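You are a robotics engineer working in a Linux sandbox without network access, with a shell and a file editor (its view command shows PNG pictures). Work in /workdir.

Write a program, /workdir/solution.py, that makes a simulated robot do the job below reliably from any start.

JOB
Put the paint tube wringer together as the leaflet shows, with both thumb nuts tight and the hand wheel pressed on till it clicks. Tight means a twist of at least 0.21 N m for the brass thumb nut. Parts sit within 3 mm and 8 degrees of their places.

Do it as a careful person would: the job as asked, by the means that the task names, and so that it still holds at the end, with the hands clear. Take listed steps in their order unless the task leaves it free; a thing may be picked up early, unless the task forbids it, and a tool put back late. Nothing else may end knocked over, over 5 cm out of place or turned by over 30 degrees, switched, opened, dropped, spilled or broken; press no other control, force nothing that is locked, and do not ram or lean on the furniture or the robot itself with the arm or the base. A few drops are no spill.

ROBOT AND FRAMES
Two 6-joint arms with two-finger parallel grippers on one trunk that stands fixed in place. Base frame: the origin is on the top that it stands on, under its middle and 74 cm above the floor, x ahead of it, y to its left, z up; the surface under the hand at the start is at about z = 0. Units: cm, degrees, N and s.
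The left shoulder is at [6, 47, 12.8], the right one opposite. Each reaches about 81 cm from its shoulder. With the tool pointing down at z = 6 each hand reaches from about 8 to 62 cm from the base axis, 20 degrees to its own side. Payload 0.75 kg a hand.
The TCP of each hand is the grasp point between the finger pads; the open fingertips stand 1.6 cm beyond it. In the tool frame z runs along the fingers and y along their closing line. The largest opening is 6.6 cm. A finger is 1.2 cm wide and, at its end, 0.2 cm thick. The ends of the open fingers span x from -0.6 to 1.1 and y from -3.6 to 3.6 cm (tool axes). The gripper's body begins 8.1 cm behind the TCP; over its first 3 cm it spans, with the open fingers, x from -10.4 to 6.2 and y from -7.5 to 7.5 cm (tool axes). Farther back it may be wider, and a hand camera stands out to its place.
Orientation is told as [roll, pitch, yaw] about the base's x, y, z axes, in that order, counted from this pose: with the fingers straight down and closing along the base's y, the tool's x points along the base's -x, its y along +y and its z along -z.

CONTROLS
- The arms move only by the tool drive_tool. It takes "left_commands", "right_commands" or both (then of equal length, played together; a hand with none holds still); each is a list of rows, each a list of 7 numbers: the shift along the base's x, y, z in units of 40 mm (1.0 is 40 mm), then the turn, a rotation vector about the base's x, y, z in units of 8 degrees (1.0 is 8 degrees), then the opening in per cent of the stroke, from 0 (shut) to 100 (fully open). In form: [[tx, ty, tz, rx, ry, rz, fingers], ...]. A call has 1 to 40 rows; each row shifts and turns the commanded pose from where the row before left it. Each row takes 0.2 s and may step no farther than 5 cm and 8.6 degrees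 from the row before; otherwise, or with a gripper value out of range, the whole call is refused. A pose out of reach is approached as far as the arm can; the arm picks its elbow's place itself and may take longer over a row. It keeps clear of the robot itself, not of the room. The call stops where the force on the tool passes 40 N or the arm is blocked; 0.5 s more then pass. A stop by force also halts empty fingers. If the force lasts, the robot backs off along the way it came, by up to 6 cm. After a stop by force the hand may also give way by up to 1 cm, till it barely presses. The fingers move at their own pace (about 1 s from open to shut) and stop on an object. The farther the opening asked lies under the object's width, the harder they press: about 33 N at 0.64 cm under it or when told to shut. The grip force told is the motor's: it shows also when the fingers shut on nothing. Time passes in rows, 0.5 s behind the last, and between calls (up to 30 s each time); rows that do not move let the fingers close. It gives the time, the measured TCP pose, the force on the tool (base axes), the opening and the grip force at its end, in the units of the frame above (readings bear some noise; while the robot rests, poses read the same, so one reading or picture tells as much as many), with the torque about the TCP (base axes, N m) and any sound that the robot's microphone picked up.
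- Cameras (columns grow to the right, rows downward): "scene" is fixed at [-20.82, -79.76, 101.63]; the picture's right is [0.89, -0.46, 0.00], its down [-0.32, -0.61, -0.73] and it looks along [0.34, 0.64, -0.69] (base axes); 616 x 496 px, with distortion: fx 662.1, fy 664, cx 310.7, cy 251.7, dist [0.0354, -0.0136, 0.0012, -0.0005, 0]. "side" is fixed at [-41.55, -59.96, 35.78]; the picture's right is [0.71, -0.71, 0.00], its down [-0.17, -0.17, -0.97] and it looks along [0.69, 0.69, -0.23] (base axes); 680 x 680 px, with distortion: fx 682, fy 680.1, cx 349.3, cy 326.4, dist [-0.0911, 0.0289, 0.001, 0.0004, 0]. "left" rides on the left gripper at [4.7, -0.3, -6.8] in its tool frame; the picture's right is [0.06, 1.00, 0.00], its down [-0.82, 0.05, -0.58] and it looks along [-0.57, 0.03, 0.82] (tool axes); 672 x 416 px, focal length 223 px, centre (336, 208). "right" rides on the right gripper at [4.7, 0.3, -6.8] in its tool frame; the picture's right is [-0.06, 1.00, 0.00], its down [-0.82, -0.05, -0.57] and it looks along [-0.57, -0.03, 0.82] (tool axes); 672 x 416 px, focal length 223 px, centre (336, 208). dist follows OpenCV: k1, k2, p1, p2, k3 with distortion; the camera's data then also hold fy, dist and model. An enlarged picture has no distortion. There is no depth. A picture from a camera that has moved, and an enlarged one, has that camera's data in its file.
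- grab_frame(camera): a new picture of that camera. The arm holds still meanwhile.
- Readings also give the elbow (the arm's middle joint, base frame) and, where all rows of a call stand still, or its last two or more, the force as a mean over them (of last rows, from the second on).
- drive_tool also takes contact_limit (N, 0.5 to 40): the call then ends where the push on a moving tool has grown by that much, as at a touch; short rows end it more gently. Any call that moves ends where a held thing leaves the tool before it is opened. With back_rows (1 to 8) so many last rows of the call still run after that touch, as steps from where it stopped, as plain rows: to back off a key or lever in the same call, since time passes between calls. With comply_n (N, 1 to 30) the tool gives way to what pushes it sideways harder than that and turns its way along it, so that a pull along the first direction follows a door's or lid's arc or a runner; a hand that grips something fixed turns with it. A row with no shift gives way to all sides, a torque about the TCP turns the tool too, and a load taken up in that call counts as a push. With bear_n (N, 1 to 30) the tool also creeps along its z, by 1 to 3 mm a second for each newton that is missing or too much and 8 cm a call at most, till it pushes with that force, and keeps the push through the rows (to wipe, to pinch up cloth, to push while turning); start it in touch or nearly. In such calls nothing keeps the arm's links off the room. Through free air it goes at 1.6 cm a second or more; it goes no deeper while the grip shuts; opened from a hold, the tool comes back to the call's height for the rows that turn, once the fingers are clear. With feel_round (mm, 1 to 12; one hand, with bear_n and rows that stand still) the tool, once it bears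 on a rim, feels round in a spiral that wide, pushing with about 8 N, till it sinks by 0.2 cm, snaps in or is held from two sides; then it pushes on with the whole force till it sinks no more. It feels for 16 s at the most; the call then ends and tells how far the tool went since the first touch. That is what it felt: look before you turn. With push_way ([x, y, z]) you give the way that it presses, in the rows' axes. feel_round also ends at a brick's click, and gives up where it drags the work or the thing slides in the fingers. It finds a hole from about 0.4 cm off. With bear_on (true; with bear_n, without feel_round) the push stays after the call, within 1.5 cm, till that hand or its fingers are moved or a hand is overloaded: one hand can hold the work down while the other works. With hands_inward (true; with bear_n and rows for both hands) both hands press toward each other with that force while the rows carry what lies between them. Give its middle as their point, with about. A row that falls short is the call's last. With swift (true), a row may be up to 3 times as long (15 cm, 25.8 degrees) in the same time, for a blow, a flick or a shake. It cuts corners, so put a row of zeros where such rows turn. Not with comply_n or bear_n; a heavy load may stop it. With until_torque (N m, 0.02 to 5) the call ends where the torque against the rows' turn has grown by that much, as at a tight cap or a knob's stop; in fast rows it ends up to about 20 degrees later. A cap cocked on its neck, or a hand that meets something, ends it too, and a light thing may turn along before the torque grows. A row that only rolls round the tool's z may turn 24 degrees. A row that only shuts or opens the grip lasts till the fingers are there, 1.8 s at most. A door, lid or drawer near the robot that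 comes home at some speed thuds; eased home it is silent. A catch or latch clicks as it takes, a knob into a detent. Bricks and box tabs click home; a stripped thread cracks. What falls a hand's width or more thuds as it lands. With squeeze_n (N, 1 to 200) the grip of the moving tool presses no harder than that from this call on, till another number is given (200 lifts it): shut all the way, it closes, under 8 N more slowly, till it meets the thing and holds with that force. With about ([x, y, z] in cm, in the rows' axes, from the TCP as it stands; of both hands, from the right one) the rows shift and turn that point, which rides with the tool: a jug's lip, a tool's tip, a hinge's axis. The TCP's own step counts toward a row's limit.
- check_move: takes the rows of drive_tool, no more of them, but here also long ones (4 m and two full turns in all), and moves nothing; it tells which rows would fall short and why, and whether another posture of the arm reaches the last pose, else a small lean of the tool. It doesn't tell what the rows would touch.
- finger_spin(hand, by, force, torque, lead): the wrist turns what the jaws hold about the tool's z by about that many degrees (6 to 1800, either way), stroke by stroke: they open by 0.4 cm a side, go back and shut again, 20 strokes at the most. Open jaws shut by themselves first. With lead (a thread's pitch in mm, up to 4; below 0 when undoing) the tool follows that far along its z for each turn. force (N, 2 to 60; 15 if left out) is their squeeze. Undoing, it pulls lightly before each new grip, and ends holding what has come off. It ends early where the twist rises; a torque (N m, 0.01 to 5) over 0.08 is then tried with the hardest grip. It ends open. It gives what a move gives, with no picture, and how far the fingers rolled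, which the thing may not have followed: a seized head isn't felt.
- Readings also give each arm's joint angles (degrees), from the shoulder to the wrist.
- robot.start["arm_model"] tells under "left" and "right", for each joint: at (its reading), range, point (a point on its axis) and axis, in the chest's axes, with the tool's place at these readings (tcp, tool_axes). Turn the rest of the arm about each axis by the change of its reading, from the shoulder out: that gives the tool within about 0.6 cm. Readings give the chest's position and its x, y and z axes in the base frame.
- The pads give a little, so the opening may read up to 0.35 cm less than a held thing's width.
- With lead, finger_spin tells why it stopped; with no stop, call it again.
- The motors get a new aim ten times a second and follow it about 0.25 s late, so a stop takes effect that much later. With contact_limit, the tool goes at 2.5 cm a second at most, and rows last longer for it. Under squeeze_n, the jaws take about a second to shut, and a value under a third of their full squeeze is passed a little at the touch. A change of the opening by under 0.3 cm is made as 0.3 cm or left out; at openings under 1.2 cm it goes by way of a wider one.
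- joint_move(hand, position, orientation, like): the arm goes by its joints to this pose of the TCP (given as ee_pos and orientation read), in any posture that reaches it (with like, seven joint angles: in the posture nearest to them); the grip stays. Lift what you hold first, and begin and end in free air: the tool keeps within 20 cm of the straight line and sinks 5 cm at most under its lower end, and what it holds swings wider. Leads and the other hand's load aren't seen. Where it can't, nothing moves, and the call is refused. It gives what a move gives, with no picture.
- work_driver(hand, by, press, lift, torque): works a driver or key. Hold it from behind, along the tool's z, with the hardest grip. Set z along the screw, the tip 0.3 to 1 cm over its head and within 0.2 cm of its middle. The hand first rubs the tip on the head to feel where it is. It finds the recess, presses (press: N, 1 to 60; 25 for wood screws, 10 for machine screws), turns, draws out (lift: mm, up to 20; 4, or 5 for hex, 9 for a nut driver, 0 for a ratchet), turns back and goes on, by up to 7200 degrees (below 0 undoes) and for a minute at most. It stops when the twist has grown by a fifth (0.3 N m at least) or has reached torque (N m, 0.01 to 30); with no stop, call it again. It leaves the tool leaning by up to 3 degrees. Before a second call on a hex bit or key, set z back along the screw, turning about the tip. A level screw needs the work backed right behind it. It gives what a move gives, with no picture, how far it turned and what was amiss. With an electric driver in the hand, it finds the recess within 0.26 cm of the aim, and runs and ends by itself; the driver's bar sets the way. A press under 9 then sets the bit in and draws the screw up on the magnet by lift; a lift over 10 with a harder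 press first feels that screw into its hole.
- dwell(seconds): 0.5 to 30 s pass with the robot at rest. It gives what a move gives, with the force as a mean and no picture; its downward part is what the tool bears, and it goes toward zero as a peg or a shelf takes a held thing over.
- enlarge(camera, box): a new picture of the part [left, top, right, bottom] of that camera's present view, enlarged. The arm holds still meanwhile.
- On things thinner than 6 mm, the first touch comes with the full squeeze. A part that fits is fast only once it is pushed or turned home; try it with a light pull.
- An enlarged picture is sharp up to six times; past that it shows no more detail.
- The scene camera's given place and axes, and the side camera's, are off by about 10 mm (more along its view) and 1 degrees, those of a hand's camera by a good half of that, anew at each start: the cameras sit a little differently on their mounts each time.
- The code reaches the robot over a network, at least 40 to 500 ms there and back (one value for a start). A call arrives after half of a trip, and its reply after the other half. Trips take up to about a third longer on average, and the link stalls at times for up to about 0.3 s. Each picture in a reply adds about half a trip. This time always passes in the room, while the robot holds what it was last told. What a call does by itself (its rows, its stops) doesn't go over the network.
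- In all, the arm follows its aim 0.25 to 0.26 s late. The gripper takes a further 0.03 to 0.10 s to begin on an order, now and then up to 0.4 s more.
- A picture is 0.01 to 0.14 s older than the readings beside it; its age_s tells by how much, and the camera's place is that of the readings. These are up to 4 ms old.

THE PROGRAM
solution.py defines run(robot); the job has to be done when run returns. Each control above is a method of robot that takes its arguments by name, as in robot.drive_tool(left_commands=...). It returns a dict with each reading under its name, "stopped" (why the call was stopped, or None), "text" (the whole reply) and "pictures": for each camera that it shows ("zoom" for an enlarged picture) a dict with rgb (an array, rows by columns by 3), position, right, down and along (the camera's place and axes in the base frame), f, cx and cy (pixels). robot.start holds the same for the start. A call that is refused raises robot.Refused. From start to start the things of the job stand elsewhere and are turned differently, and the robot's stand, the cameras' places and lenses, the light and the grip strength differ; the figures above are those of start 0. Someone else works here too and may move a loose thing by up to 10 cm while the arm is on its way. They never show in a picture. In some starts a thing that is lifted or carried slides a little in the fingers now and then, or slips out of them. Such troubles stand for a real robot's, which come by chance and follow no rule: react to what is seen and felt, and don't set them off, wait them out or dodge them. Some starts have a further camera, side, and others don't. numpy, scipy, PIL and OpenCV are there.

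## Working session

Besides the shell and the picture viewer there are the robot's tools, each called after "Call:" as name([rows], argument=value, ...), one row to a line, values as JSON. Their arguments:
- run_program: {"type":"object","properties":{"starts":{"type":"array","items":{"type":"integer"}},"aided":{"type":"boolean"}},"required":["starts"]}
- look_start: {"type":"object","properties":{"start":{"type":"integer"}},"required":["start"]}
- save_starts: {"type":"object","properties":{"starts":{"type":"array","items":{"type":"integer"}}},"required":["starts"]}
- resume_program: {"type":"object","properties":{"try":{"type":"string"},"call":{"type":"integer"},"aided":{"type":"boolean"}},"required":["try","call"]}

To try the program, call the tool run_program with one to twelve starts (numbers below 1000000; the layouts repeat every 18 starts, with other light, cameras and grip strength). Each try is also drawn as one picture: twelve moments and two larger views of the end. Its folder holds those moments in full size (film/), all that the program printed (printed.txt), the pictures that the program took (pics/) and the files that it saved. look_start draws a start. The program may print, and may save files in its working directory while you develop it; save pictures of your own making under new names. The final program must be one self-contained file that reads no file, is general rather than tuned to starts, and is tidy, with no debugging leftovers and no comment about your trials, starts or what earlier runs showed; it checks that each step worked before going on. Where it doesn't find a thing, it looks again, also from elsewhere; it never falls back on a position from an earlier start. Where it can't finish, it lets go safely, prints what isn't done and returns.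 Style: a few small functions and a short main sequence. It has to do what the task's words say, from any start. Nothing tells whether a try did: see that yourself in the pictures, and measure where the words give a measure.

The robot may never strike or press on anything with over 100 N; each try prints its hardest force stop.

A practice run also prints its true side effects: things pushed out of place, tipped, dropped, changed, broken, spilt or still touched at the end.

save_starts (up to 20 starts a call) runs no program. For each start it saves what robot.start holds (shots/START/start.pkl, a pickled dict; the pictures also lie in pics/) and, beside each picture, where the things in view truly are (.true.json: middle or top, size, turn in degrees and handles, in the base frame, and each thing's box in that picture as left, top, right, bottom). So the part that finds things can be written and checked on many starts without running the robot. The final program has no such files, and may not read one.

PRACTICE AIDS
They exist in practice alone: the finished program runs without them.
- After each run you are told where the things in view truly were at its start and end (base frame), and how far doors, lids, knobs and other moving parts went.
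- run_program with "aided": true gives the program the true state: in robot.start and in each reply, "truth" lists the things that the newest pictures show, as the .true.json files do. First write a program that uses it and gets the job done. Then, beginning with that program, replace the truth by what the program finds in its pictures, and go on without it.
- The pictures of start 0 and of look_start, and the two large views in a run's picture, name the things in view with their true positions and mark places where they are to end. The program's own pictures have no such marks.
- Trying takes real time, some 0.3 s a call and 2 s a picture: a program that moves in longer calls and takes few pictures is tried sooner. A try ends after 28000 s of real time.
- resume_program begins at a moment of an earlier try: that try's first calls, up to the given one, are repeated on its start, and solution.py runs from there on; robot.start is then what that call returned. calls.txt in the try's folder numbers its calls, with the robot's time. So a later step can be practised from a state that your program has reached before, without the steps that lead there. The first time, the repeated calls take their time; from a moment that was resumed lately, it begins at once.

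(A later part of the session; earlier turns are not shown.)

Call:
run_program(starts=[170,171,172,173,174,175,176,177,178,179,180,181])

```text
start 170: the program ran to its end; ended at 1347 s after 545 calls; force stops 0; side effects: none; picture: runs/053_start170/film.png
truly, at the start (base frame, cm): brass roller middle [20.0, 23.2, 2.4], turned -53.0 degrees; steel roller middle [26.5, 24.0, 2.4], turned -54.0 degrees; white spacer block middle [13.4, -9.0, 0.7], turned -179.0 degrees; red pressure block middle [25.6, -24.0, 1.3], turned 152.0 degrees; white spacer block middle [19.5, -13.7, 1.3], turned -90.0 degrees; red pressure block middle [9.6, -29.8, 0.7], turned -167.0 degrees; bridge plate middle [34.5, 24.0, 1.8], turned -90.0 degrees; tube bed middle [36.4, -15.6, 3.0], turned -147.0 degrees; brass thumb nut middle [18.1, -7.9, 1.3], turned 100.0 degrees; brass thumb nut middle [29.4, -18.4, 1.3], turned -79.0 degrees; hand wheel middle [36.7, -28.4, 1.7], turned 152.0 degrees; wringer frame middle [24.0, 4.0, 6.5], turned -90.0 degrees; wringer leaflet middle [51.5, 4.0, 13.3], turned -90.0 degrees; wringer board middle [28.0, 4.0, 1.3], turned -90.0 degrees
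truly, at the end (base frame, cm): brass roller middle [26.1, 3.6, 5.8], turned -178.0 degrees; steel roller middle [26.1, 4.4, 8.4], turned -178.0 degrees; white spacer block middle [26.2, -0.1, 7.1], turned -89.0 degrees; red pressure block middle [25.9, 9.0, 9.7], turned 91.0 degrees; white spacer block middle [26.0, 9.0, 7.1], turned -89.0 degrees; red pressure block middle [26.2, -0.1, 9.7], turned 91.0 degrees; bridge plate middle [26.2, 4.4, 10.9], turned -89.0 degrees; tube bed middle [20.7, 4.3, 4.4], turned -90.0 degrees; brass thumb nut middle [27.7, 0.0, 12.0], turned 83.0 degrees; brass thumb nut middle [24.5, 8.9, 12.0], turned -97.0 degrees; hand wheel middle [26.3, -2.8, 5.8], turned -178.0 degrees; wringer frame middle [24.1, 4.4, 6.5], turned -89.0 degrees; wringer board middle [28.0, 4.1, 1.3], turned -90.0 degrees; saucer leaflet middle [57.9, 51.5, 13.3], turned -90.0 degrees; wringer leaflet middle [51.5, 4.0, 13.3], turned -90.0 degrees
The wringer is put together.

start 171: the program ran to its end; ended at 1437 s after 554 calls; force stops 0; side effects: none; picture: runs/053_start171/film.png
truly, at the start (base frame, cm): brass roller middle [25.0, 28.2, 2.4], turned -53.0 degrees; steel roller middle [31.5, 29.0, 2.4], turned -54.0 degrees; white spacer block middle [16.8, -3.1, 0.7], turned -172.0 degrees; red pressure block middle [29.8, -23.5, 0.9], turned -99.0 degrees; white spacer block middle [30.2, -9.2, 1.3], turned -90.0 degrees; red pressure block middle [23.6, -21.5, 1.3], turned 42.0 degrees; bridge plate middle [39.5, 29.0, 1.8], turned -90.0 degrees; tube bed middle [38.1, -3.4, 3.0], turned -32.0 degrees; brass thumb nut middle [25.5, -3.2, 1.3], turned -46.0 degrees; brass thumb nut middle [34.6, -25.0, 0.7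], turned -122.0 degrees; hand wheel middle [50.0, -23.3, 1.5], turned 155.0 degrees; wringer frame middle [29.0, 9.0, 6.5], turned -90.0 degrees; wringer board middle [33.0, 9.0, 1.3], turned -90.0 degrees; wringer leaflet middle [59.2, 3.9, 13.3], turned -94.0 degrees
truly, at the end (base frame, cm): brass roller middle [31.0, 8.7, 5.8], turned -179.0 degrees; steel roller middle [31.0, 9.5, 8.4], turned 1.0 degrees; white spacer block middle [30.8, 14.0, 7.1], turned -89.0 degrees; red pressure block middle [30.8, 14.0, 9.7], turned -88.0 degrees; white spacer block middle [31.0, 5.0, 7.1], turned -89.0 degrees; red pressure block middle [31.0, 5.0, 9.7], turned 91.0 degrees; bridge plate middle [30.9, 9.5, 10.9], turned -89.0 degrees; tube bed middle [25.5, 9.4, 4.4], turned -89.0 degrees; brass thumb nut middle [32.5, 5.0, 12.0], turned -82.0 degrees; brass thumb nut middle [29.3, 14.0, 12.0], turned 177.0 degrees; hand wheel middle [31.1, 2.2, 5.8], turned 1.0 degrees; wringer frame middle [28.9, 9.4, 6.5], turned -89.0 degrees; wringer board middle [33.0, 9.1, 1.3], turned -90.0 degrees
The wringer is put together.

start 172: the program ran to its end; ended at 1453 s after 553 calls; force stops 0; side effects: none; picture: runs/053_start172/film.png
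truly, at the start (base frame, cm): brass roller middle [25.0, 28.2, 2.4], turned -54.0 degrees; steel roller middle [31.5, 29.0, 2.4], turned -56.0 degrees; white spacer block middle [14.4, 1.2, 0.7], turned 40.0 degrees; red pressure block middle [11.2, -10.6, 0.7], turned 161.0 degrees; white spacer block middle [46.4, -15.7, 0.9], turned 172.0 degrees; red pressure block middle [13.9, -27.2, 0.7], turned -119.0 degrees; bridge plate middle [39.5, 29.0, 1.8], turned -90.0 degrees; tube bed middle [40.2, 2.1, 3.0], turned -93.0 degrees; brass thumb nut middle [16.1, -6.1, 0.7], turned 77.0 degrees; brass thumb nut middle [29.7, -16.9, 1.3], turned -88.0 degrees; hand wheel middle [37.4, -21.4, 2.1], turned -92.0 degrees; wringer frame middle [29.0, 9.0, 6.5], turned -90.0 degrees; wringer board middle [33.0, 9.0, 1.3], turned -90.0 degrees; wringer leaflet middle [59.2, 9.6, 13.3], turned -86.0 degrees; saucer leaflet middle [62.8, 56.5, 13.3], turned -90.0 degrees
truly, at the end (base frame, cm): brass roller middle [31.2, 9.5, 5.8], turned 3.0 degrees; steel roller middle [31.1, 10.3, 8.4], turned 6.0 degrees; white spacer block middle [31.5, 5.8, 7.1], turned 96.0 degrees; red pressure block middle [31.5, 5.8, 9.7], turned -84.0 degrees; white spacer block middle [30.7, 14.8, 7.1], turned -84.0 degrees; red pressure block middle [30.6, 14.8, 9.7], turned -85.0 degrees; bridge plate middle [31.1, 10.4, 10.9], turned -84.0 degrees; tube bed middle [25.8, 9.7, 4.4], turned 96.0 degrees; brass thumb nut middle [33.0, 6.0, 12.0], turned 48.0 degrees; brass thumb nut middle [29.2, 14.6, 12.0], turned -142.0 degrees; hand wheel middle [31.9, 3.1, 5.8], turned 6.0 degrees; wringer frame middle [29.1, 10.1, 6.5], turned -84.0 degrees; wringer board middle [33.0, 9.2, 1.3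], turned -90.0 degrees
The wringer is put together.

start 173: the program ran to its end; ended at 1389 s after 549 calls; force stops 0; side effects: none; picture: runs/053_start173/film.png
truly, at the start (base frame, cm): brass roller middle [25.0, 28.2, 2.4], turned -56.0 degrees; steel roller middle [31.5, 29.0, 2.4], turned -57.0 degrees; white spacer block middle [17.9, 9.4, 0.7], turned 151.0 degrees; red pressure block middle [33.6, -24.0, 0.7], turned -75.0 degrees; white spacer block middle [41.1, -13.8, 1.3], turned 24.0 degrees; red pressure block middle [24.6, -26.3, 0.7], turned 91.0 degrees; bridge plate middle [39.5, 29.0, 1.8], turned -90.0 degrees; tube bed middle [41.9, 3.4, 3.0], turned -90.0 degrees; brass thumb nut middle [10.8, 4.0, 0.7], turned -74.0 degrees; brass thumb nut middle [34.7, -13.9, 1.3], turned 66.0 degrees; hand wheel middle [41.6, -21.8, 2.1], turned -86.0 degrees; wringer frame middle [29.0, 9.0, 6.5], turned -90.0 degrees; wringer board middle [33.0, 9.0, 1.3], turned -90.0 degrees; wringer leaflet middle [58.7, 2.1, 13.3], turned -92.0 degrees
truly, at the end (base frame, cm): brass roller middle [30.9, 8.6, 5.8], turned -178.0 degrees; steel roller middle [30.8, 9.4, 8.4], turned 0.0 degrees; white spacer block middle [30.9, 4.9, 7.1], turned -89.0 degrees; red pressure block middle [30.8, 14.0, 9.7], turned -89.0 degrees; white spacer block middle [30.8, 14.0, 7.1], turned 91.0 degrees; red pressure block middle [30.9, 4.9, 9.7], turned 91.0 degrees; bridge plate middle [30.8, 9.5, 10.9], turned -90.0 degrees; tube bed middle [25.4, 9.3, 4.4], turned 90.0 degrees; brass thumb nut middle [32.4, 4.9, 12.0], turned -155.0 degrees; brass thumb nut middle [29.3, 13.9, 12.0], turned -16.0 degrees; hand wheel middle [30.9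, 2.2, 5.8], turned 1.0 degrees; wringer frame middle [28.8, 9.4, 6.5], turned -89.0 degrees; wringer board middle [32.9, 9.1, 1.3], turned -90.0 degrees
The wringer is put together.

start 174: the program ran to its end; ended at 1304 s after 517 calls; force stops 0; side effects: none; picture: runs/053_start174/film.png
truly, at the start (base frame, cm): brass roller middle [25.0, 28.2, 2.4], turned -53.0 degrees; steel roller middle [31.5, 29.0, 2.4], turned -55.0 degrees; white spacer block middle [11.3, 4.5, 0.7], turned -120.0 degrees; red pressure block middle [28.3, -25.8, 0.7], turned 117.0 degrees; white spacer block middle [27.8, -7.6, 1.3], turned -117.0 degrees; red pressure block middle [7.2, -17.8, 0.7], turned 45.0 degrees; bridge plate middle [39.5, 29.0, 1.8], turned -90.0 degrees; tube bed middle [38.8, -11.7, 3.0], turned -138.0 degrees; brass thumb nut middle [24.1, -3.0, 1.3], turned 14.0 degrees; brass thumb nut middle [8.9, -12.6, 0.7], turned -120.0 degrees; hand wheel middle [35.6, -21.4, 2.1], turned 100.0 degrees; wringer frame middle [29.0, 9.0, 6.5], turned -90.0 degrees; wringer board middle [33.0, 9.0, 1.3], turned -90.0 degrees; wringer leaflet middle [58.4, 8.2, 13.3], turned -93.0 degrees
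truly, at the end (base frame, cm): brass roller middle [31.1, 9.0, 5.8], turned 3.0 degrees; steel roller middle [31.0, 9.7, 8.4], turned 4.0 degrees; white spacer block middle [31.3, 5.3, 7.1], turned -86.0 degrees; red pressure block middle [31.3, 5.2, 9.7], turned -86.0 degrees; white spacer block middle [30.8, 14.3, 7.1], turned -86.0 degrees; red pressure block middle [30.7, 14.3, 9.7], turned 93.0 degrees; bridge plate middle [31.0, 9.7, 10.9], turned -87.0 degrees; tube bed middle [25.6, 9.4, 4.4], turned 93.0 degrees; brass thumb nut middle [29.3, 14.1, 12.0], turned -1.0 degrees; brass thumb nut middle [32.8, 5.3, 12.0], turned 146.0 degrees; hand wheel middle [31.5, 2.5, 5.8], turned -176.0 degrees; wringer frame middle [29.0, 9.6, 6.5], turned -86.0 degrees; wringer board middle [32.9, 9.1, 1.3], turned -90.0 degrees
The wringer is put together.

start 175: the program ran to its end; ended at 1369 s after 530 calls; force stops 0; side effects: none; picture: runs/053_start175/film.png
truly, at the start (base frame, cm): brass roller middle [20.0, 23.2, 2.4], turned -56.0 degrees; steel roller middle [26.5, 24.0, 2.4], turned -57.0 degrees; white spacer block middle [12.9, 5.6, 0.7], turned -80.0 degrees; red pressure block middle [10.3, -17.7, 0.7], turned 43.0 degrees; white spacer block middle [28.3, -11.9, 1.3], turned -105.0 degrees; red pressure block middle [5.1, -21.5, 0.7], turned -123.0 degrees; bridge plate middle [34.5, 24.0, 1.8], turned -90.0 degrees; tube bed middle [36.6, -4.4, 3.0], turned -115.0 degrees; brass thumb nut middle [10.4, -3.0, 0.7], turned -18.0 degrees; brass thumb nut middle [27.6, -29.9, 0.7], turned 4.0 degrees; hand wheel middle [35.2, -21.0, 2.1], turned -107.0 degrees; wringer leaflet middle [54.7, 2.2, 13.3], turned -86.0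 degrees; wringer frame middle [24.0, 4.0, 6.5], turned -90.0 degrees; wringer board middle [28.0, 4.0, 1.3], turned -90.0 degrees
truly, at the end (base frame, cm): brass roller middle [25.9, 4.0, 5.8], turned -178.0 degrees; steel roller middle [25.8, 4.7, 8.4], turned 2.0 degrees; white spacer block middle [26.0, 0.2, 7.1], turned 92.0 degrees; red pressure block middle [26.0, 0.2, 9.7], turned 92.0 degrees; white spacer block middle [25.7, 9.3, 7.1], turned 92.0 degrees; red pressure block middle [25.7, 9.2, 9.7], turned -88.0 degrees; bridge plate middle [25.9, 4.7, 10.9], turned -89.0 degrees; tube bed middle [20.5, 4.5, 4.4], turned 92.0 degrees; brass thumb nut middle [27.5, 0.3, 12.0], turned -113.0 degrees; brass thumb nut middle [24.2, 9.2, 12.0], turned -28.0 degrees; hand wheel middle [26.1, -2.5, 5.8], turned -179.0 degrees; wringer frame middle [23.9, 4.7, 6.5], turned -88.0 degrees; wringer board middle [27.9, 4.1, 1.3], turned -90.0 degrees; saucer leaflet middle [57.9, 51.5, 13.3], turned -90.0 degrees
The wringer is put together.

start 176: the program ran to its end; ended at 1475 s after 509 calls; force stops 0; side effects: none; picture: runs/053_start176/film.png
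truly, at the start (base frame, cm): brass roller middle [25.0, 28.2, 2.4], turned -54.0 degrees; steel roller middle [31.5, 29.0, 2.4], turned -55.0 degrees; white spacer block middle [29.8, -4.1, 1.3], turned -81.0 degrees; red pressure block middle [20.2, -11.9, 0.8], turned -13.0 degrees; white spacer block middle [32.3, -9.3, 1.3], turned -150.0 degrees; red pressure block middle [25.7, -25.4, 0.7], turned -103.0 degrees; bridge plate middle [39.5, 29.0, 1.8], turned -90.0 degrees; tube bed middle [40.2, 8.4, 3.0], turned -97.0 degrees; brass thumb nut middle [4.6, 7.2, 0.7], turned -103.0 degrees; brass thumb nut middle [29.7, -18.6, 1.3], turned 116.0 degrees; hand wheel middle [42.0, -24.7, 1.7], turned -156.0 degrees; wringer frame middle [29.0, 9.0, 6.5], turned -90.0 degrees; wringer board middle [33.0, 9.0, 1.3], turned -90.0 degrees; wringer leaflet middle [58.7, 1.1, 13.3], turned -84.0 degrees
truly, at the end (base frame, cm): brass roller middle [30.7, 8.6, 5.8], turned -180.0 degrees; steel roller middle [30.8, 9.3, 8.4], turned -4.0 degrees; white spacer block middle [30.8, 13.9, 7.1], turned 90.0 degrees; red pressure block middle [30.7, 4.8, 9.7], turned 90.0 degrees; white spacer block middle [30.7, 4.8, 7.1], turned -90.0 degrees; red pressure block middle [30.7, 13.9, 9.7], turned -90.0 degrees; bridge plate middle [30.7, 9.4, 10.9], turned -90.0 degrees; tube bed middle [25.4, 9.4, 4.4], turned 90.0 degrees; brass thumb nut middle [29.2, 13.9, 12.0], turned 178.0 degrees; brass thumb nut middle [32.2, 4.9, 12.0], turned 30.0 degrees; hand wheel middle [30.7, 2.1, 5.8], turned -180.0 degrees; wringer frame middle [28.7, 9.4, 6.5], turned -90.0 degrees; wringer board middle [33.0, 9.1, 1.3], turned -90.0 degrees
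The wringer is put together.

start 177: the program ran to its end; ended at 1629 s after 607 calls; force stops 0; side effects: none; picture: runs/053_start177/film.png
truly, at the start (base frame, cm): brass roller middle [20.0, 23.2, 2.4], turned -55.0 degrees; steel roller middle [26.5, 24.0, 2.4], turned -57.0 degrees; white spacer block middle [12.5, -4.3, 0.7], turned 79.0 degrees; red pressure block middle [16.3, -18.4, 1.3], turned 149.0 degrees; white spacer block middle [39.8, -26.1, 1.3], turned -65.0 degrees; red pressure block middle [6.5, -22.3, 0.7], turned 173.0 degrees; bridge plate middle [34.5, 24.0, 1.8], turned -90.0 degrees; tube bed middle [37.0, -11.4, 3.0], turned -90.0 degrees; brass thumb nut middle [28.1, -11.3, 1.3], turned -110.0 degrees; brass thumb nut middle [29.9, -34.0, 0.7], turned 74.0 degrees; hand wheel middle [32.8, -19.1, 2.1], turned 33.0 degrees; wringer frame middle [24.0, 4.0, 6.5], turned -90.0 degrees; wringer board middle [28.0, 4.0, 1.3], turned -90.0 degrees; wringer leaflet middle [55.0, 6.1, 13.3], turned -86.0 degrees
truly, at the end (base frame, cm): brass roller middle [26.1, 3.2, 5.8], turned -179.0 degrees; steel roller middle [26.1, 4.1, 8.4], turned -180.0 degrees; white spacer block middle [26.1, -0.5, 7.1], turned 90.0 degrees; red pressure block middle [26.1, -0.4, 9.7], turned 90.0 degrees; white spacer block middle [26.1, 8.6, 7.1], turned -90.0 degrees; red pressure block middle [26.1, 8.6, 9.7], turned 90.0 degrees; bridge plate middle [26.0, 4.1, 10.9], turned -90.0 degrees; tube bed middle [20.7, 4.1, 4.4], turned 90.0 degrees; brass thumb nut middle [27.6, -0.5, 12.0], turned -129.0 degrees; brass thumb nut middle [24.6, 8.5, 12.0], turned 89.0 degrees; hand wheel middle [26.2, -3.2, 5.8], turned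 1.0 degrees; wringer frame middle [24.1, 4.0, 6.5], turned -90.0 degrees; wringer board middle [28.0, 4.1, 1.3], turned -90.0 degrees; saucer leaflet middle [57.9, 51.5, 13.3], turned -90.0 degrees; wringer leaflet middle [55.0, 6.1, 13.3], turned -86.0 degrees
tube bed: it left the fingers
The wringer is put together.

start 178: the program ran to its end; ended at 1389 s after 523 calls; force stops 0; side effects: none; picture: runs/053_start178/film.png
truly, at the start (base frame, cm): brass roller middle [20.0, 23.2, 2.4], turned -55.0 degrees; steel roller middle [26.5, 24.0, 2.4], turned -56.0 degrees; white spacer block middle [13.2, 2.5, 0.7], turned -118.0 degrees; red pressure block middle [27.0, -25.1, 1.3], turned -161.0 degrees; white spacer block middle [22.5, -14.8, 1.3], turned 21.0 degrees; red pressure block middle [8.7, -25.6, 0.7], turned -114.0 degrees; bridge plate middle [34.5, 24.0, 1.8], turned -90.0 degrees; tube bed middle [36.7, 1.4, 3.0], turned 52.0 degrees; brass thumb nut middle [14.9, -10.6, 0.8], turned -2.0 degrees; brass thumb nut middle [28.5, -19.3, 1.3], turned 62.0 degrees; hand wheel middle [39.2, -24.5, 2.1], turned 62.0 degrees; wringer frame middle [24.0, 4.0, 6.5], turned -90.0 degrees; wringer board middle [28.0, 4.0, 1.3], turned -90.0 degrees; wringer leaflet middle [54.8, -5.8, 13.3], turned -93.0 degrees
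truly, at the end (base frame, cm): brass roller middle [26.0, 3.7, 5.8], turned -179.0 degrees; steel roller middle [25.9, 4.5, 8.4], turned 1.0 degrees; white spacer block middle [26.0, 0.0, 7.1], turned 91.0 degrees; red pressure block middle [26.0, 0.0, 9.7], turned -89.0 degrees; white spacer block middle [25.8, 9.0, 7.1], turned 91.0 degrees; bridge plate middle [26.0, 4.4, 10.9], turned -89.0 degrees; tube bed middle [20.5, 4.5, 4.4], turned 89.0 degrees; brass thumb nut middle [24.4, 9.0, 12.0], turned -48.0 degrees; brass thumb nut middle [27.5, 0.0, 12.0], turned 40.0 degrees; hand wheel middle [26.1, -2.8, 5.8], turned 1.0 degrees; wringer frame middle [23.9, 4.4, 6.5], turned -89.0 degrees; wringer board middle [28.0, 4.1, 1.3], turned -90.0 degrees; saucer leaflet middle [57.9, 51.5, 13.3], turned -90.0 degrees; wringer leaflet middle [54.8, -5.8, 13.3], turned -93.0 degrees
The wringer is put together.

start 179: the program ran to its end; ended at 1455 s after 533 calls; force stops 0; side effects: none; picture: runs/053_start179/film.png
truly, at the start (base frame, cm): brass roller middle [25.0, 28.2, 2.4], turned -56.0 degrees; steel roller middle [31.5, 29.0, 2.4], turned -57.0 degrees; white spacer block middle [20.5, -4.6, 1.1], turned -109.0 degrees; red pressure block middle [27.2, -26.6, 0.7], turned 21.0 degrees; white spacer block middle [21.3, -9.3, 1.3], turned -76.0 degrees; red pressure block middle [17.0, -25.6, 0.7], turned -13.0 degrees; bridge plate middle [39.5, 29.0, 1.8], turned -90.0 degrees; tube bed middle [41.6, 13.9, 3.0], turned 97.0 degrees; brass thumb nut middle [13.1, 4.3, 0.7], turned 32.0 degrees; brass thumb nut middle [16.9, -15.5, 0.7], turned 172.0 degrees; hand wheel middle [42.3, -16.8, 2.1], turned -46.0 degrees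; wringer frame middle [29.0, 9.0, 6.5], turned -90.0 degrees; wringer board middle [33.0, 9.0, 1.3], turned -90.0 degrees; wringer leaflet middle [60.0, 4.7, 13.3], turned -91.0 degrees; saucer leaflet middle [62.8, 56.5, 13.3], turned -90.0 degrees
truly, at the end (base frame, cm): brass roller middle [30.8, 8.5, 5.8], turned -180.0 degrees; steel roller middle [30.8, 9.2, 8.4], turned -1.0 degrees; white spacer block middle [30.8, 13.8, 7.1], turned -90.0 degrees; red pressure block middle [30.8, 4.7, 9.7], turned 90.0 degrees; white spacer block middle [30.8, 4.7, 7.1], turned -90.0 degrees; red pressure block middle [30.8, 13.7, 9.7], turned 90.0 degrees; bridge plate middle [30.8, 9.3, 10.9], turned -91.0 degrees; tube bed middle [25.4, 9.2, 4.4], turned -90.0 degrees; brass thumb nut middle [32.3, 4.7, 12.0], turned -4.0 degrees; brass thumb nut middle [29.3, 13.7, 12.0], turned 124.0 degrees; hand wheel middle [30.8, 2.0, 5.8], turned 180.0 degrees; wringer frame middle [28.8, 9.2, 6.5], turned -90.0 degrees; wringer board middle [33.0, 9.1, 1.3], turned -90.0 degrees
The wringer is put together.

start 180: the program ran to its end; ended at 1625 s after 610 calls; force stops 0; side effects: none; picture: runs/053_start180/film.png
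truly, at the start (base frame, cm): brass roller middle [25.0, 28.2, 2.4], turned -54.0 degrees; steel roller middle [31.5, 29.0, 2.4], turned -55.0 degrees; white spacer block middle [19.7, 12.4, 0.7], turned 11.0 degrees; red pressure block middle [22.6, -14.8, 1.3], turned -112.0 degrees; white spacer block middle [19.5, -9.8, 0.7], turned -176.0 degrees; red pressure block middle [17.2, -24.1, 0.7], turned 146.0 degrees; bridge plate middle [39.5, 29.0, 1.8], turned -90.0 degrees; tube bed middle [39.4, -4.3, 3.0], turned -109.0 degrees; brass thumb nut middle [10.3, 0.6, 0.7], turned -158.0 degrees; brass thumb nut middle [31.5, -20.9, 1.3], turned 115.0 degrees; hand wheel middle [47.0, -21.3, 1.7], turned 150.0 degrees; wringer frame middle [29.0, 9.0, 6.5], turned -90.0 degrees; wringer board middle [33.0, 9.0, 1.3], turned -90.0 degrees; wringer leaflet middle [58.6, 6.8, 13.3], turned -88.0 degrees; saucer leaflet middle [62.8, 56.5, 13.3], turned -90.0 degrees
truly, at the end (base frame, cm): brass roller middle [31.1, 9.1, 5.8], turned -2.0 degrees; steel roller middle [31.1, 9.9, 8.4], turned 1.0 degrees; white spacer block middle [31.2, 5.4, 7.1], turned 91.0 degrees; red pressure block middle [31.1, 5.4, 9.7], turned -89.0 degrees; white spacer block middle [31.0, 14.5, 7.1], turned -88.0 degrees; red pressure block middle [30.9, 14.4, 9.7], turned -89.0 degrees; bridge plate middle [31.0, 10.0, 10.9], turned -88.0 degrees; tube bed middle [25.7, 9.7, 4.4], turned -88.0 degrees; brass thumb nut middle [32.7, 5.5, 12.0], turned 118.0 degrees; brass thumb nut middle [29.4, 14.4, 12.0], turned -9.0 degrees; hand wheel middle [31.3, 2.7, 5.8], turned 2.0 degrees; wringer frame middle [29.0, 9.9, 6.5], turned -88.0 degrees; wringer board middle [33.0, 9.2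, 1.3], turned -90.0 degrees
white spacer block: it left the fingers
The wringer is put together.

start 181: the program ran to its end; ended at 1282 s after 508 calls; force stops 0; side effects: none; picture: runs/053_start181/film.png
truly, at the start (base frame, cm): brass roller middle [25.0, 28.2, 2.4], turned -54.0 degrees; steel roller middle [31.5, 29.0, 2.4], turned -56.0 degrees; white spacer block middle [17.0, 3.4, 0.7], turned -153.0 degrees; red pressure block middle [10.0, -13.7, 0.7], turned 137.0 degrees; white spacer block middle [20.1, -9.5, 0.8], turned -100.0 degrees; red pressure block middle [11.5, -23.8, 0.7], turned -179.0 degrees; bridge plate middle [39.5, 29.0, 1.8], turned -90.0 degrees; tube bed middle [41.1, -6.0, 3.0], turned -70.0 degrees; brass thumb nut middle [12.6, 3.7, 0.7], turned 175.0 degrees; brass thumb nut middle [31.8, -20.8, 1.3], turned -15.0 degrees; hand wheel middle [37.3, -17.9, 2.1], turned -2.0 degrees; wringer frame middle [29.0, 9.0, 6.5], turned -90.0 degrees; wringer board middle [33.0, 9.0, 1.3], turned -90.0 degrees; wringer leaflet middle [57.9, -1.2, 13.3], turned -88.0 degrees; saucer leaflet middle [62.9, 56.5, 13.3], turned -90.0 degrees
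truly, at the end (base frame, cm): brass roller middle [30.8, 8.6, 5.8], turned -178.0 degrees; steel roller middle [30.7, 9.3, 8.4], turned 4.0 degrees; white spacer block middle [30.8, 4.8, 7.1], turned -90.0 degrees; red pressure block middle [30.7, 4.8, 9.7], turned -90.0 degrees; white spacer block middle [30.8, 13.9, 7.1], turned -90.0 degrees; red pressure block middle [30.8, 13.9, 9.7], turned -90.0 degrees; bridge plate middle [30.8, 9.3, 10.9], turned -90.0 degrees; tube bed middle [25.4, 9.3, 4.4], turned 90.0 degrees; brass thumb nut middle [32.3, 4.8, 12.0], turned 140.0 degrees; brass thumb nut middle [29.3, 13.8, 12.0], turned -2.0 degrees; hand wheel middle [30.8, 2.1, 5.8], turned -180.0 degrees; wringer frame middle [28.8, 9.3, 6.5], turned -90.0 degrees; wringer board middle [33.0, 9.1, 1.3], turned -90.0 degrees
The wringer is put together.
```

```bash
cd /workdir && cmp solution.py final_053.py && echo same && python3 -m py_compile solution.py && wc -l solution.py && ls runs/053_start178 && ls runs/053_start178/film | tail -5
```

```text
same
1508 solution.py
calls.txt
film
film.png
pics
printed.txt
solution.py
07_573s.png
08_714s.png
09_896s.png
10_1228s.png
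11_1389s.png
```

View /workdir/runs/053_start178/film.png

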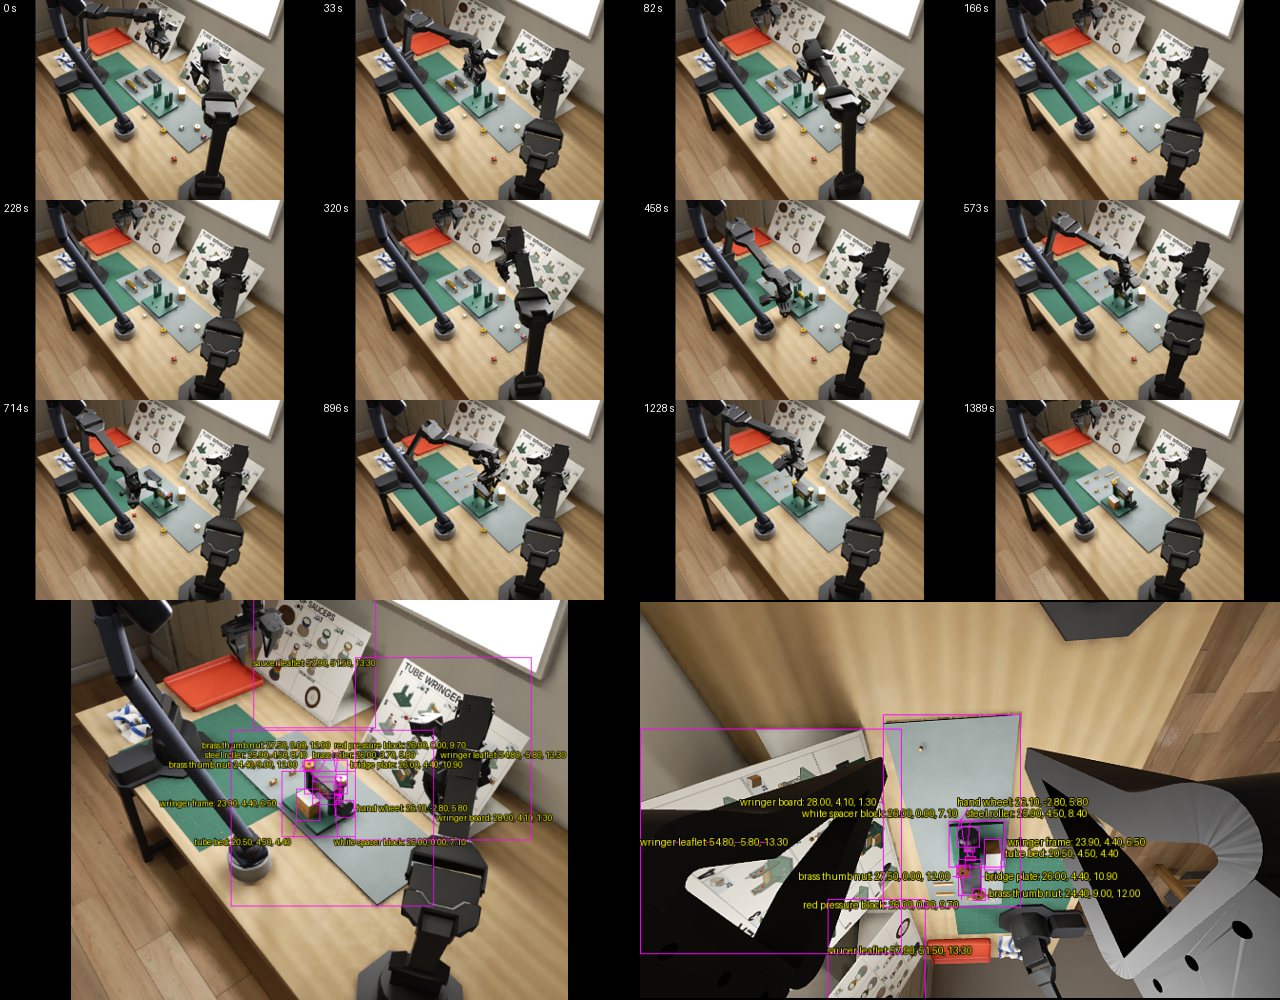

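```bash
cd /workdir && cat runs/053_start178/printed.txt | cut -c1-400 | tail -40; ls runs/053_start178/pics | wc -l; ls runs/053_start178/pics | tail -60 | grep png | head -40; python3 - <<'E'
from PIL import Image
ims=[Image.open(f'/workdir/runs/053_start178/film/{n}.png').convert('RGB') for n in ['08_714s','09_896s','10_1228s','11_1389s']]
w,h=ims[0].size
print(w,h)
box=(int(w*0.33),int(h*0.28),int(w*0.72),int(h*0.72))
c=[i.crop(box).resize(((box[2]-box[0])*3,(box[3]-box[1])*3),Image.LANCZOS) for i in ims]
W,H=c[0].size
o=Image.new('RGB',(2*W,2*H))
for k,i in enumerate(c): o.paste(i,((k%2)*W,(k//2)*H))
o.save('/tmp/chk178.png')
E
```

```text
The wringer is put together.
362
427_zoom.png
430_zoom.png
438_zoom.png
446_zoom.png
455_zoom.png
463_zoom.png
473_zoom.png
481_zoom.png
490_zoom.png
501_zoom.png
503_zoom.png
510_zoom.png
512_zoom.png
516_zoom.png
518_zoom.png
520_zoom.png
526_zoom.png
529_zoom.png
530_zoom.png
532_zoom.png
533_zoom.png
539_zoom.png
540_zoom.png
543_zoom.png
545_zoom.png
549_zoom.png
552_zoom.png
553_zoom.png
555_zoom.png
556_zoom.png
640 400
```

View /tmp/chk178.png

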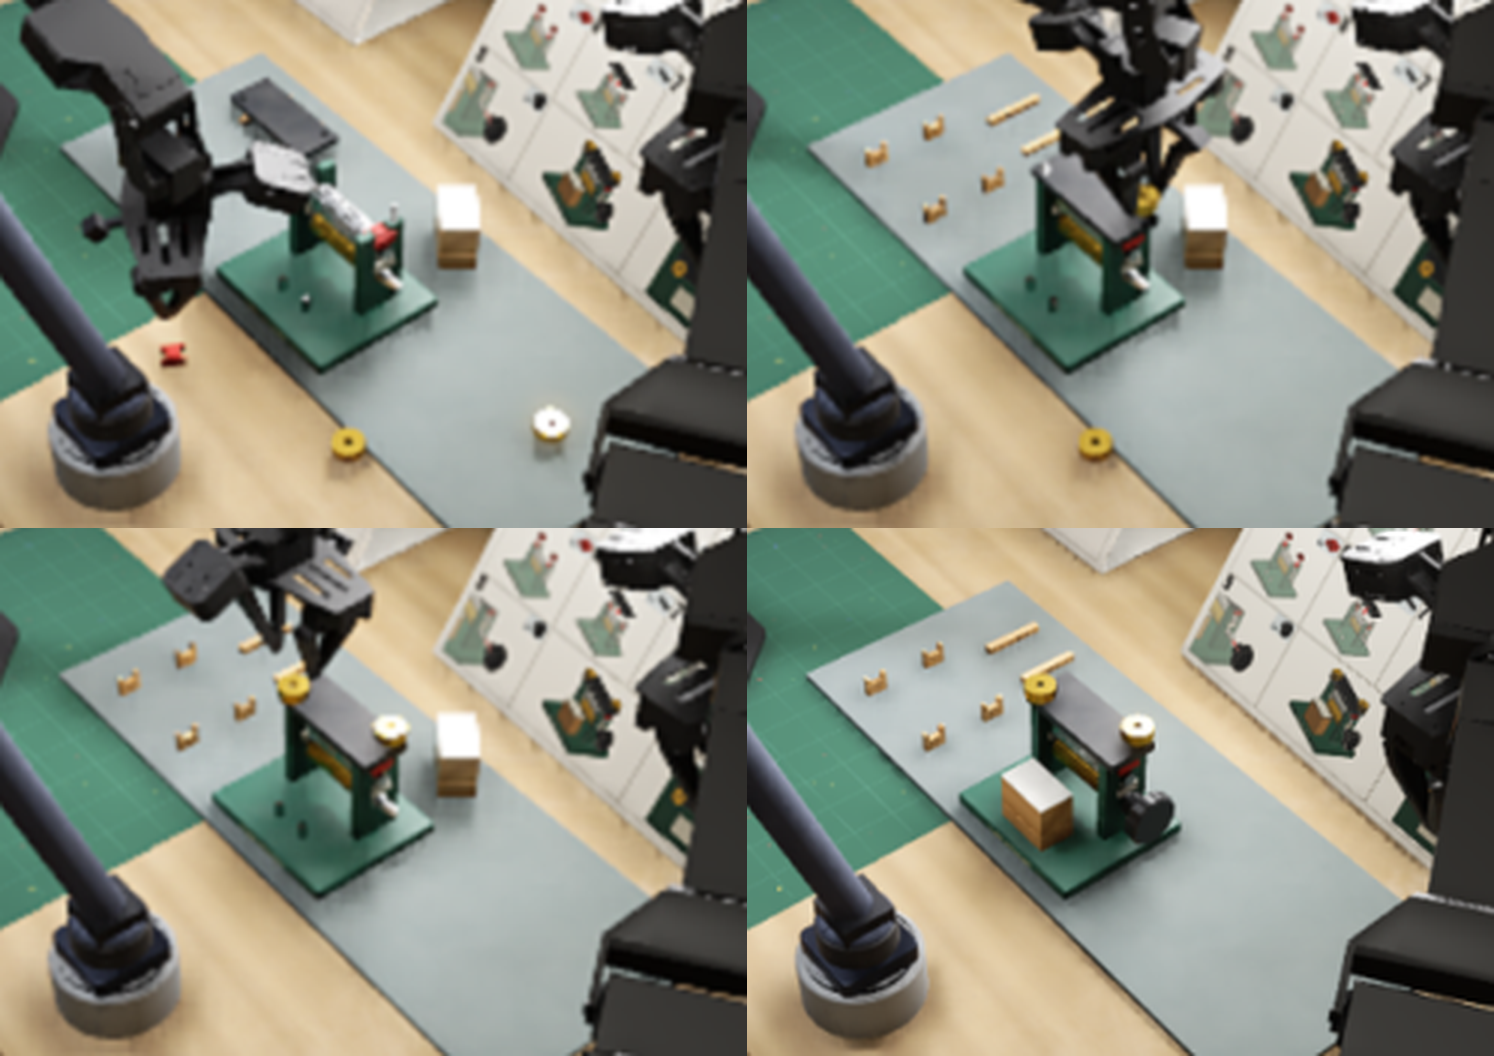

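```bash
cd /workdir && awk '{print}' runs/053_start178/calls.txt | cut -c1-110 | grep -nE "\b(7[1-9][0-9]|8[0-4][0-9])(\.[0-9]+)? ?s" | grep -i -E "enlarge|grab" | head -40; head -3 runs/053_start178/calls.txt | cut -c1-200; ls runs/053_start178/pics | grep png | tr '\n' ' '
```

```text
191:191 714.6 s enlarge
193:193 719.2 s enlarge
197:197 724.1 s enlarge
200:200 730.1 s enlarge
201:201 730.8 s enlarge
203:203 734.5 s enlarge
204:204 735.1 s enlarge
208:208 745.9 s enlarge
209:209 748.3 s enlarge
211:211 756.1 s enlarge
213:213 761.0 s enlarge
218:218 767.6 s enlarge
221:221 774.4 s enlarge
223:223 778.3 s enlarge
225:225 780.2 s enlarge
231:231 792.1 s enlarge
232:232 794.6 s enlarge
235:235 809.8 s enlarge
237:237 813.0 s enlarge
241:241 818.0 s enlarge
243:243 824.1 s enlarge
247:247 829.4 s enlarge
250:250 845.9 s enlarge
1 5.3 s drive_tool
2 5.5 s enlarge
3 13.4 s drive_tool
000_left.png 000_right.png 000_scene.png 000_side.png 003_zoom.png 006_zoom.png 008_zoom.png 011_zoom.png 014_zoom.png 017_zoom.png 020_zoom.png 024_zoom.png 027_zoom.png 030_zoom.png 034_zoom.png 038_zoom.png 039_zoom.png 041_zoom.png 043_zoom.png 045_zoom.png 047_zoom.png 048_zoom.png 050_zoom.png 052_zoom.png 053_zoom.png 055_zoom.png 056_zoom.png 057_zoom.png 059_zoom.png 060_zoom.png 062_zoom.png 065_zoom.png 066_zoom.png 067_zoom.png 069_zoom.png 070_zoom.png 073_zoom.png 075_zoom.png 076_zoom.png 077_zoom.png 080_zoom.png 082_zoom.png 087_zoom.png 090_zoom.png 091_zoom.png 093_zoom.png 094_zoom.png 100_zoom.png 101_zoom.png 103_zoom.png 105_zoom.png 111_zoom.png 114_zoom.png 115_zoom.png 117_zoom.png 118_zoom.png 123_zoom.png 124_zoom.png 126_zoom.png 128_zoom.png 132_zoom.png 136_zoom.png 137_zoom.png 139_zoom.png 140_zoom.png 144_zoom.png 145_zoom.png 148_zoom.png 150_zoom.png 154_zoom.png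 157_zoom.png 158_zoom.png 160_zoom.png 161_zoom.png 166_zoom.png 167_zoom.png 170_zoom.png 172_zoom.png 176_zoom.png 179_zoom.png 183_zoom.png 186_zoom.png 188_zoom.png 194_zoom.png 197_zoom.png 198_zoom.png 200_zoom.png 201_zoom.png 206_zoom.png 207_zoom.png 211_zoom.png 213_zoom.png 217_zoom.png 219_zoom.png 223_zoom.png 227_zoom.png 229_zoom.png 233_zoom.png 236_zoom.png 237_zoom.png 239_zoom.png 240_zoom.png 244_zoom.png 245_zoom.png 248_zoom.png 250_zoom.png 255_zoom.png 258_zoom.png 260_zoom.png 262_zoom.png 268_zoom.png 269_zoom.png 273_zoom.png 275_zoom.png 279_zoom.png 281_zoom.png 285_zoom.png 288_zoom.png 291_zoom.png 295_zoom.png 298_zoom.png 299_zoom.png 301_zoom.png 302_zoom.png 307_zoom.png 308_zoom.png 311_zoom.png 312_zoom.png 315_zoom.png 324_zoom.png 332_zoom.png 340_zoom.png 349_zoom.png 357_zoom.png 365_zoom.png 374_zoom.png 387_zoom.png 389_zoom.png 394_zoom.png 397_zoom.png 401_zoom.png 404_zoom.png 406_zoom.png 410_zoom.png 413_zoom.png 414_zoom.png 416_zoom.png 417_zoom.png 421_zoom.png 422_zoom.png 426_zoom.png 427_zoom.png 430_zoom.png 438_zoom.png 446_zoom.png 455_zoom.png 463_zoom.png 473_zoom.png 481_zoom.png 490_zoom.png 501_zoom.png 503_zoom.png 510_zoom.png 512_zoom.png 516_zoom.png 518_zoom.png 520_zoom.png 526_zoom.png 529_zoom.png 530_zoom.png 532_zoom.png 533_zoom.png 539_zoom.png 540_zoom.png 543_zoom.png 545_zoom.png 549_zoom.png 552_zoom.png 553_zoom.png 555_zoom.png 556_zoom.png 
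```

```bash
cd /workdir && python3 - <<'E'
from PIL import Image, ImageDraw
ns=[233,237,240,244,245,248,250,255,258,260,262,268]
o=Image.new('RGB',(4*400,3*330))
for k,n in enumerate(ns):
    i=Image.open(f'runs/053_start178/pics/{n:03d}_zoom.png').convert('RGB'); i.thumbnail((400,330))
    ImageDraw.Draw(i).text((4,4),str(n),fill=(255,255,0))
    o.paste(i,((k%4)*400,(k//4)*330))
o.save('/tmp/chk178b.png')
E
```

```text
(no output)
```

View /tmp/chk178b.png

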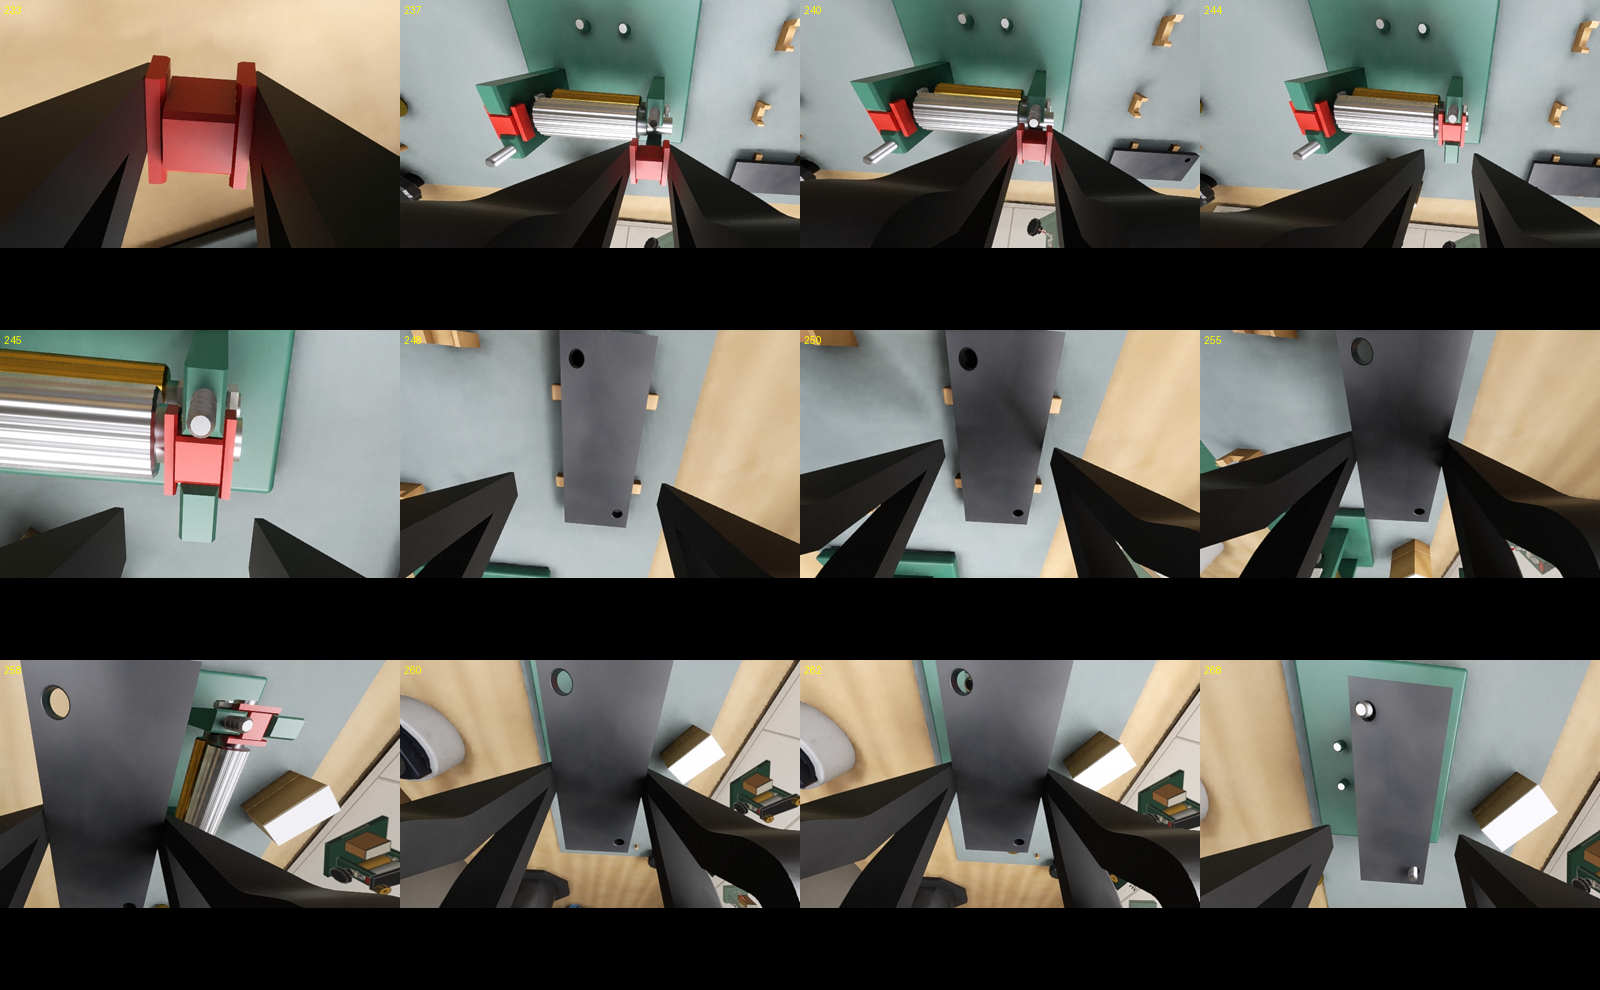

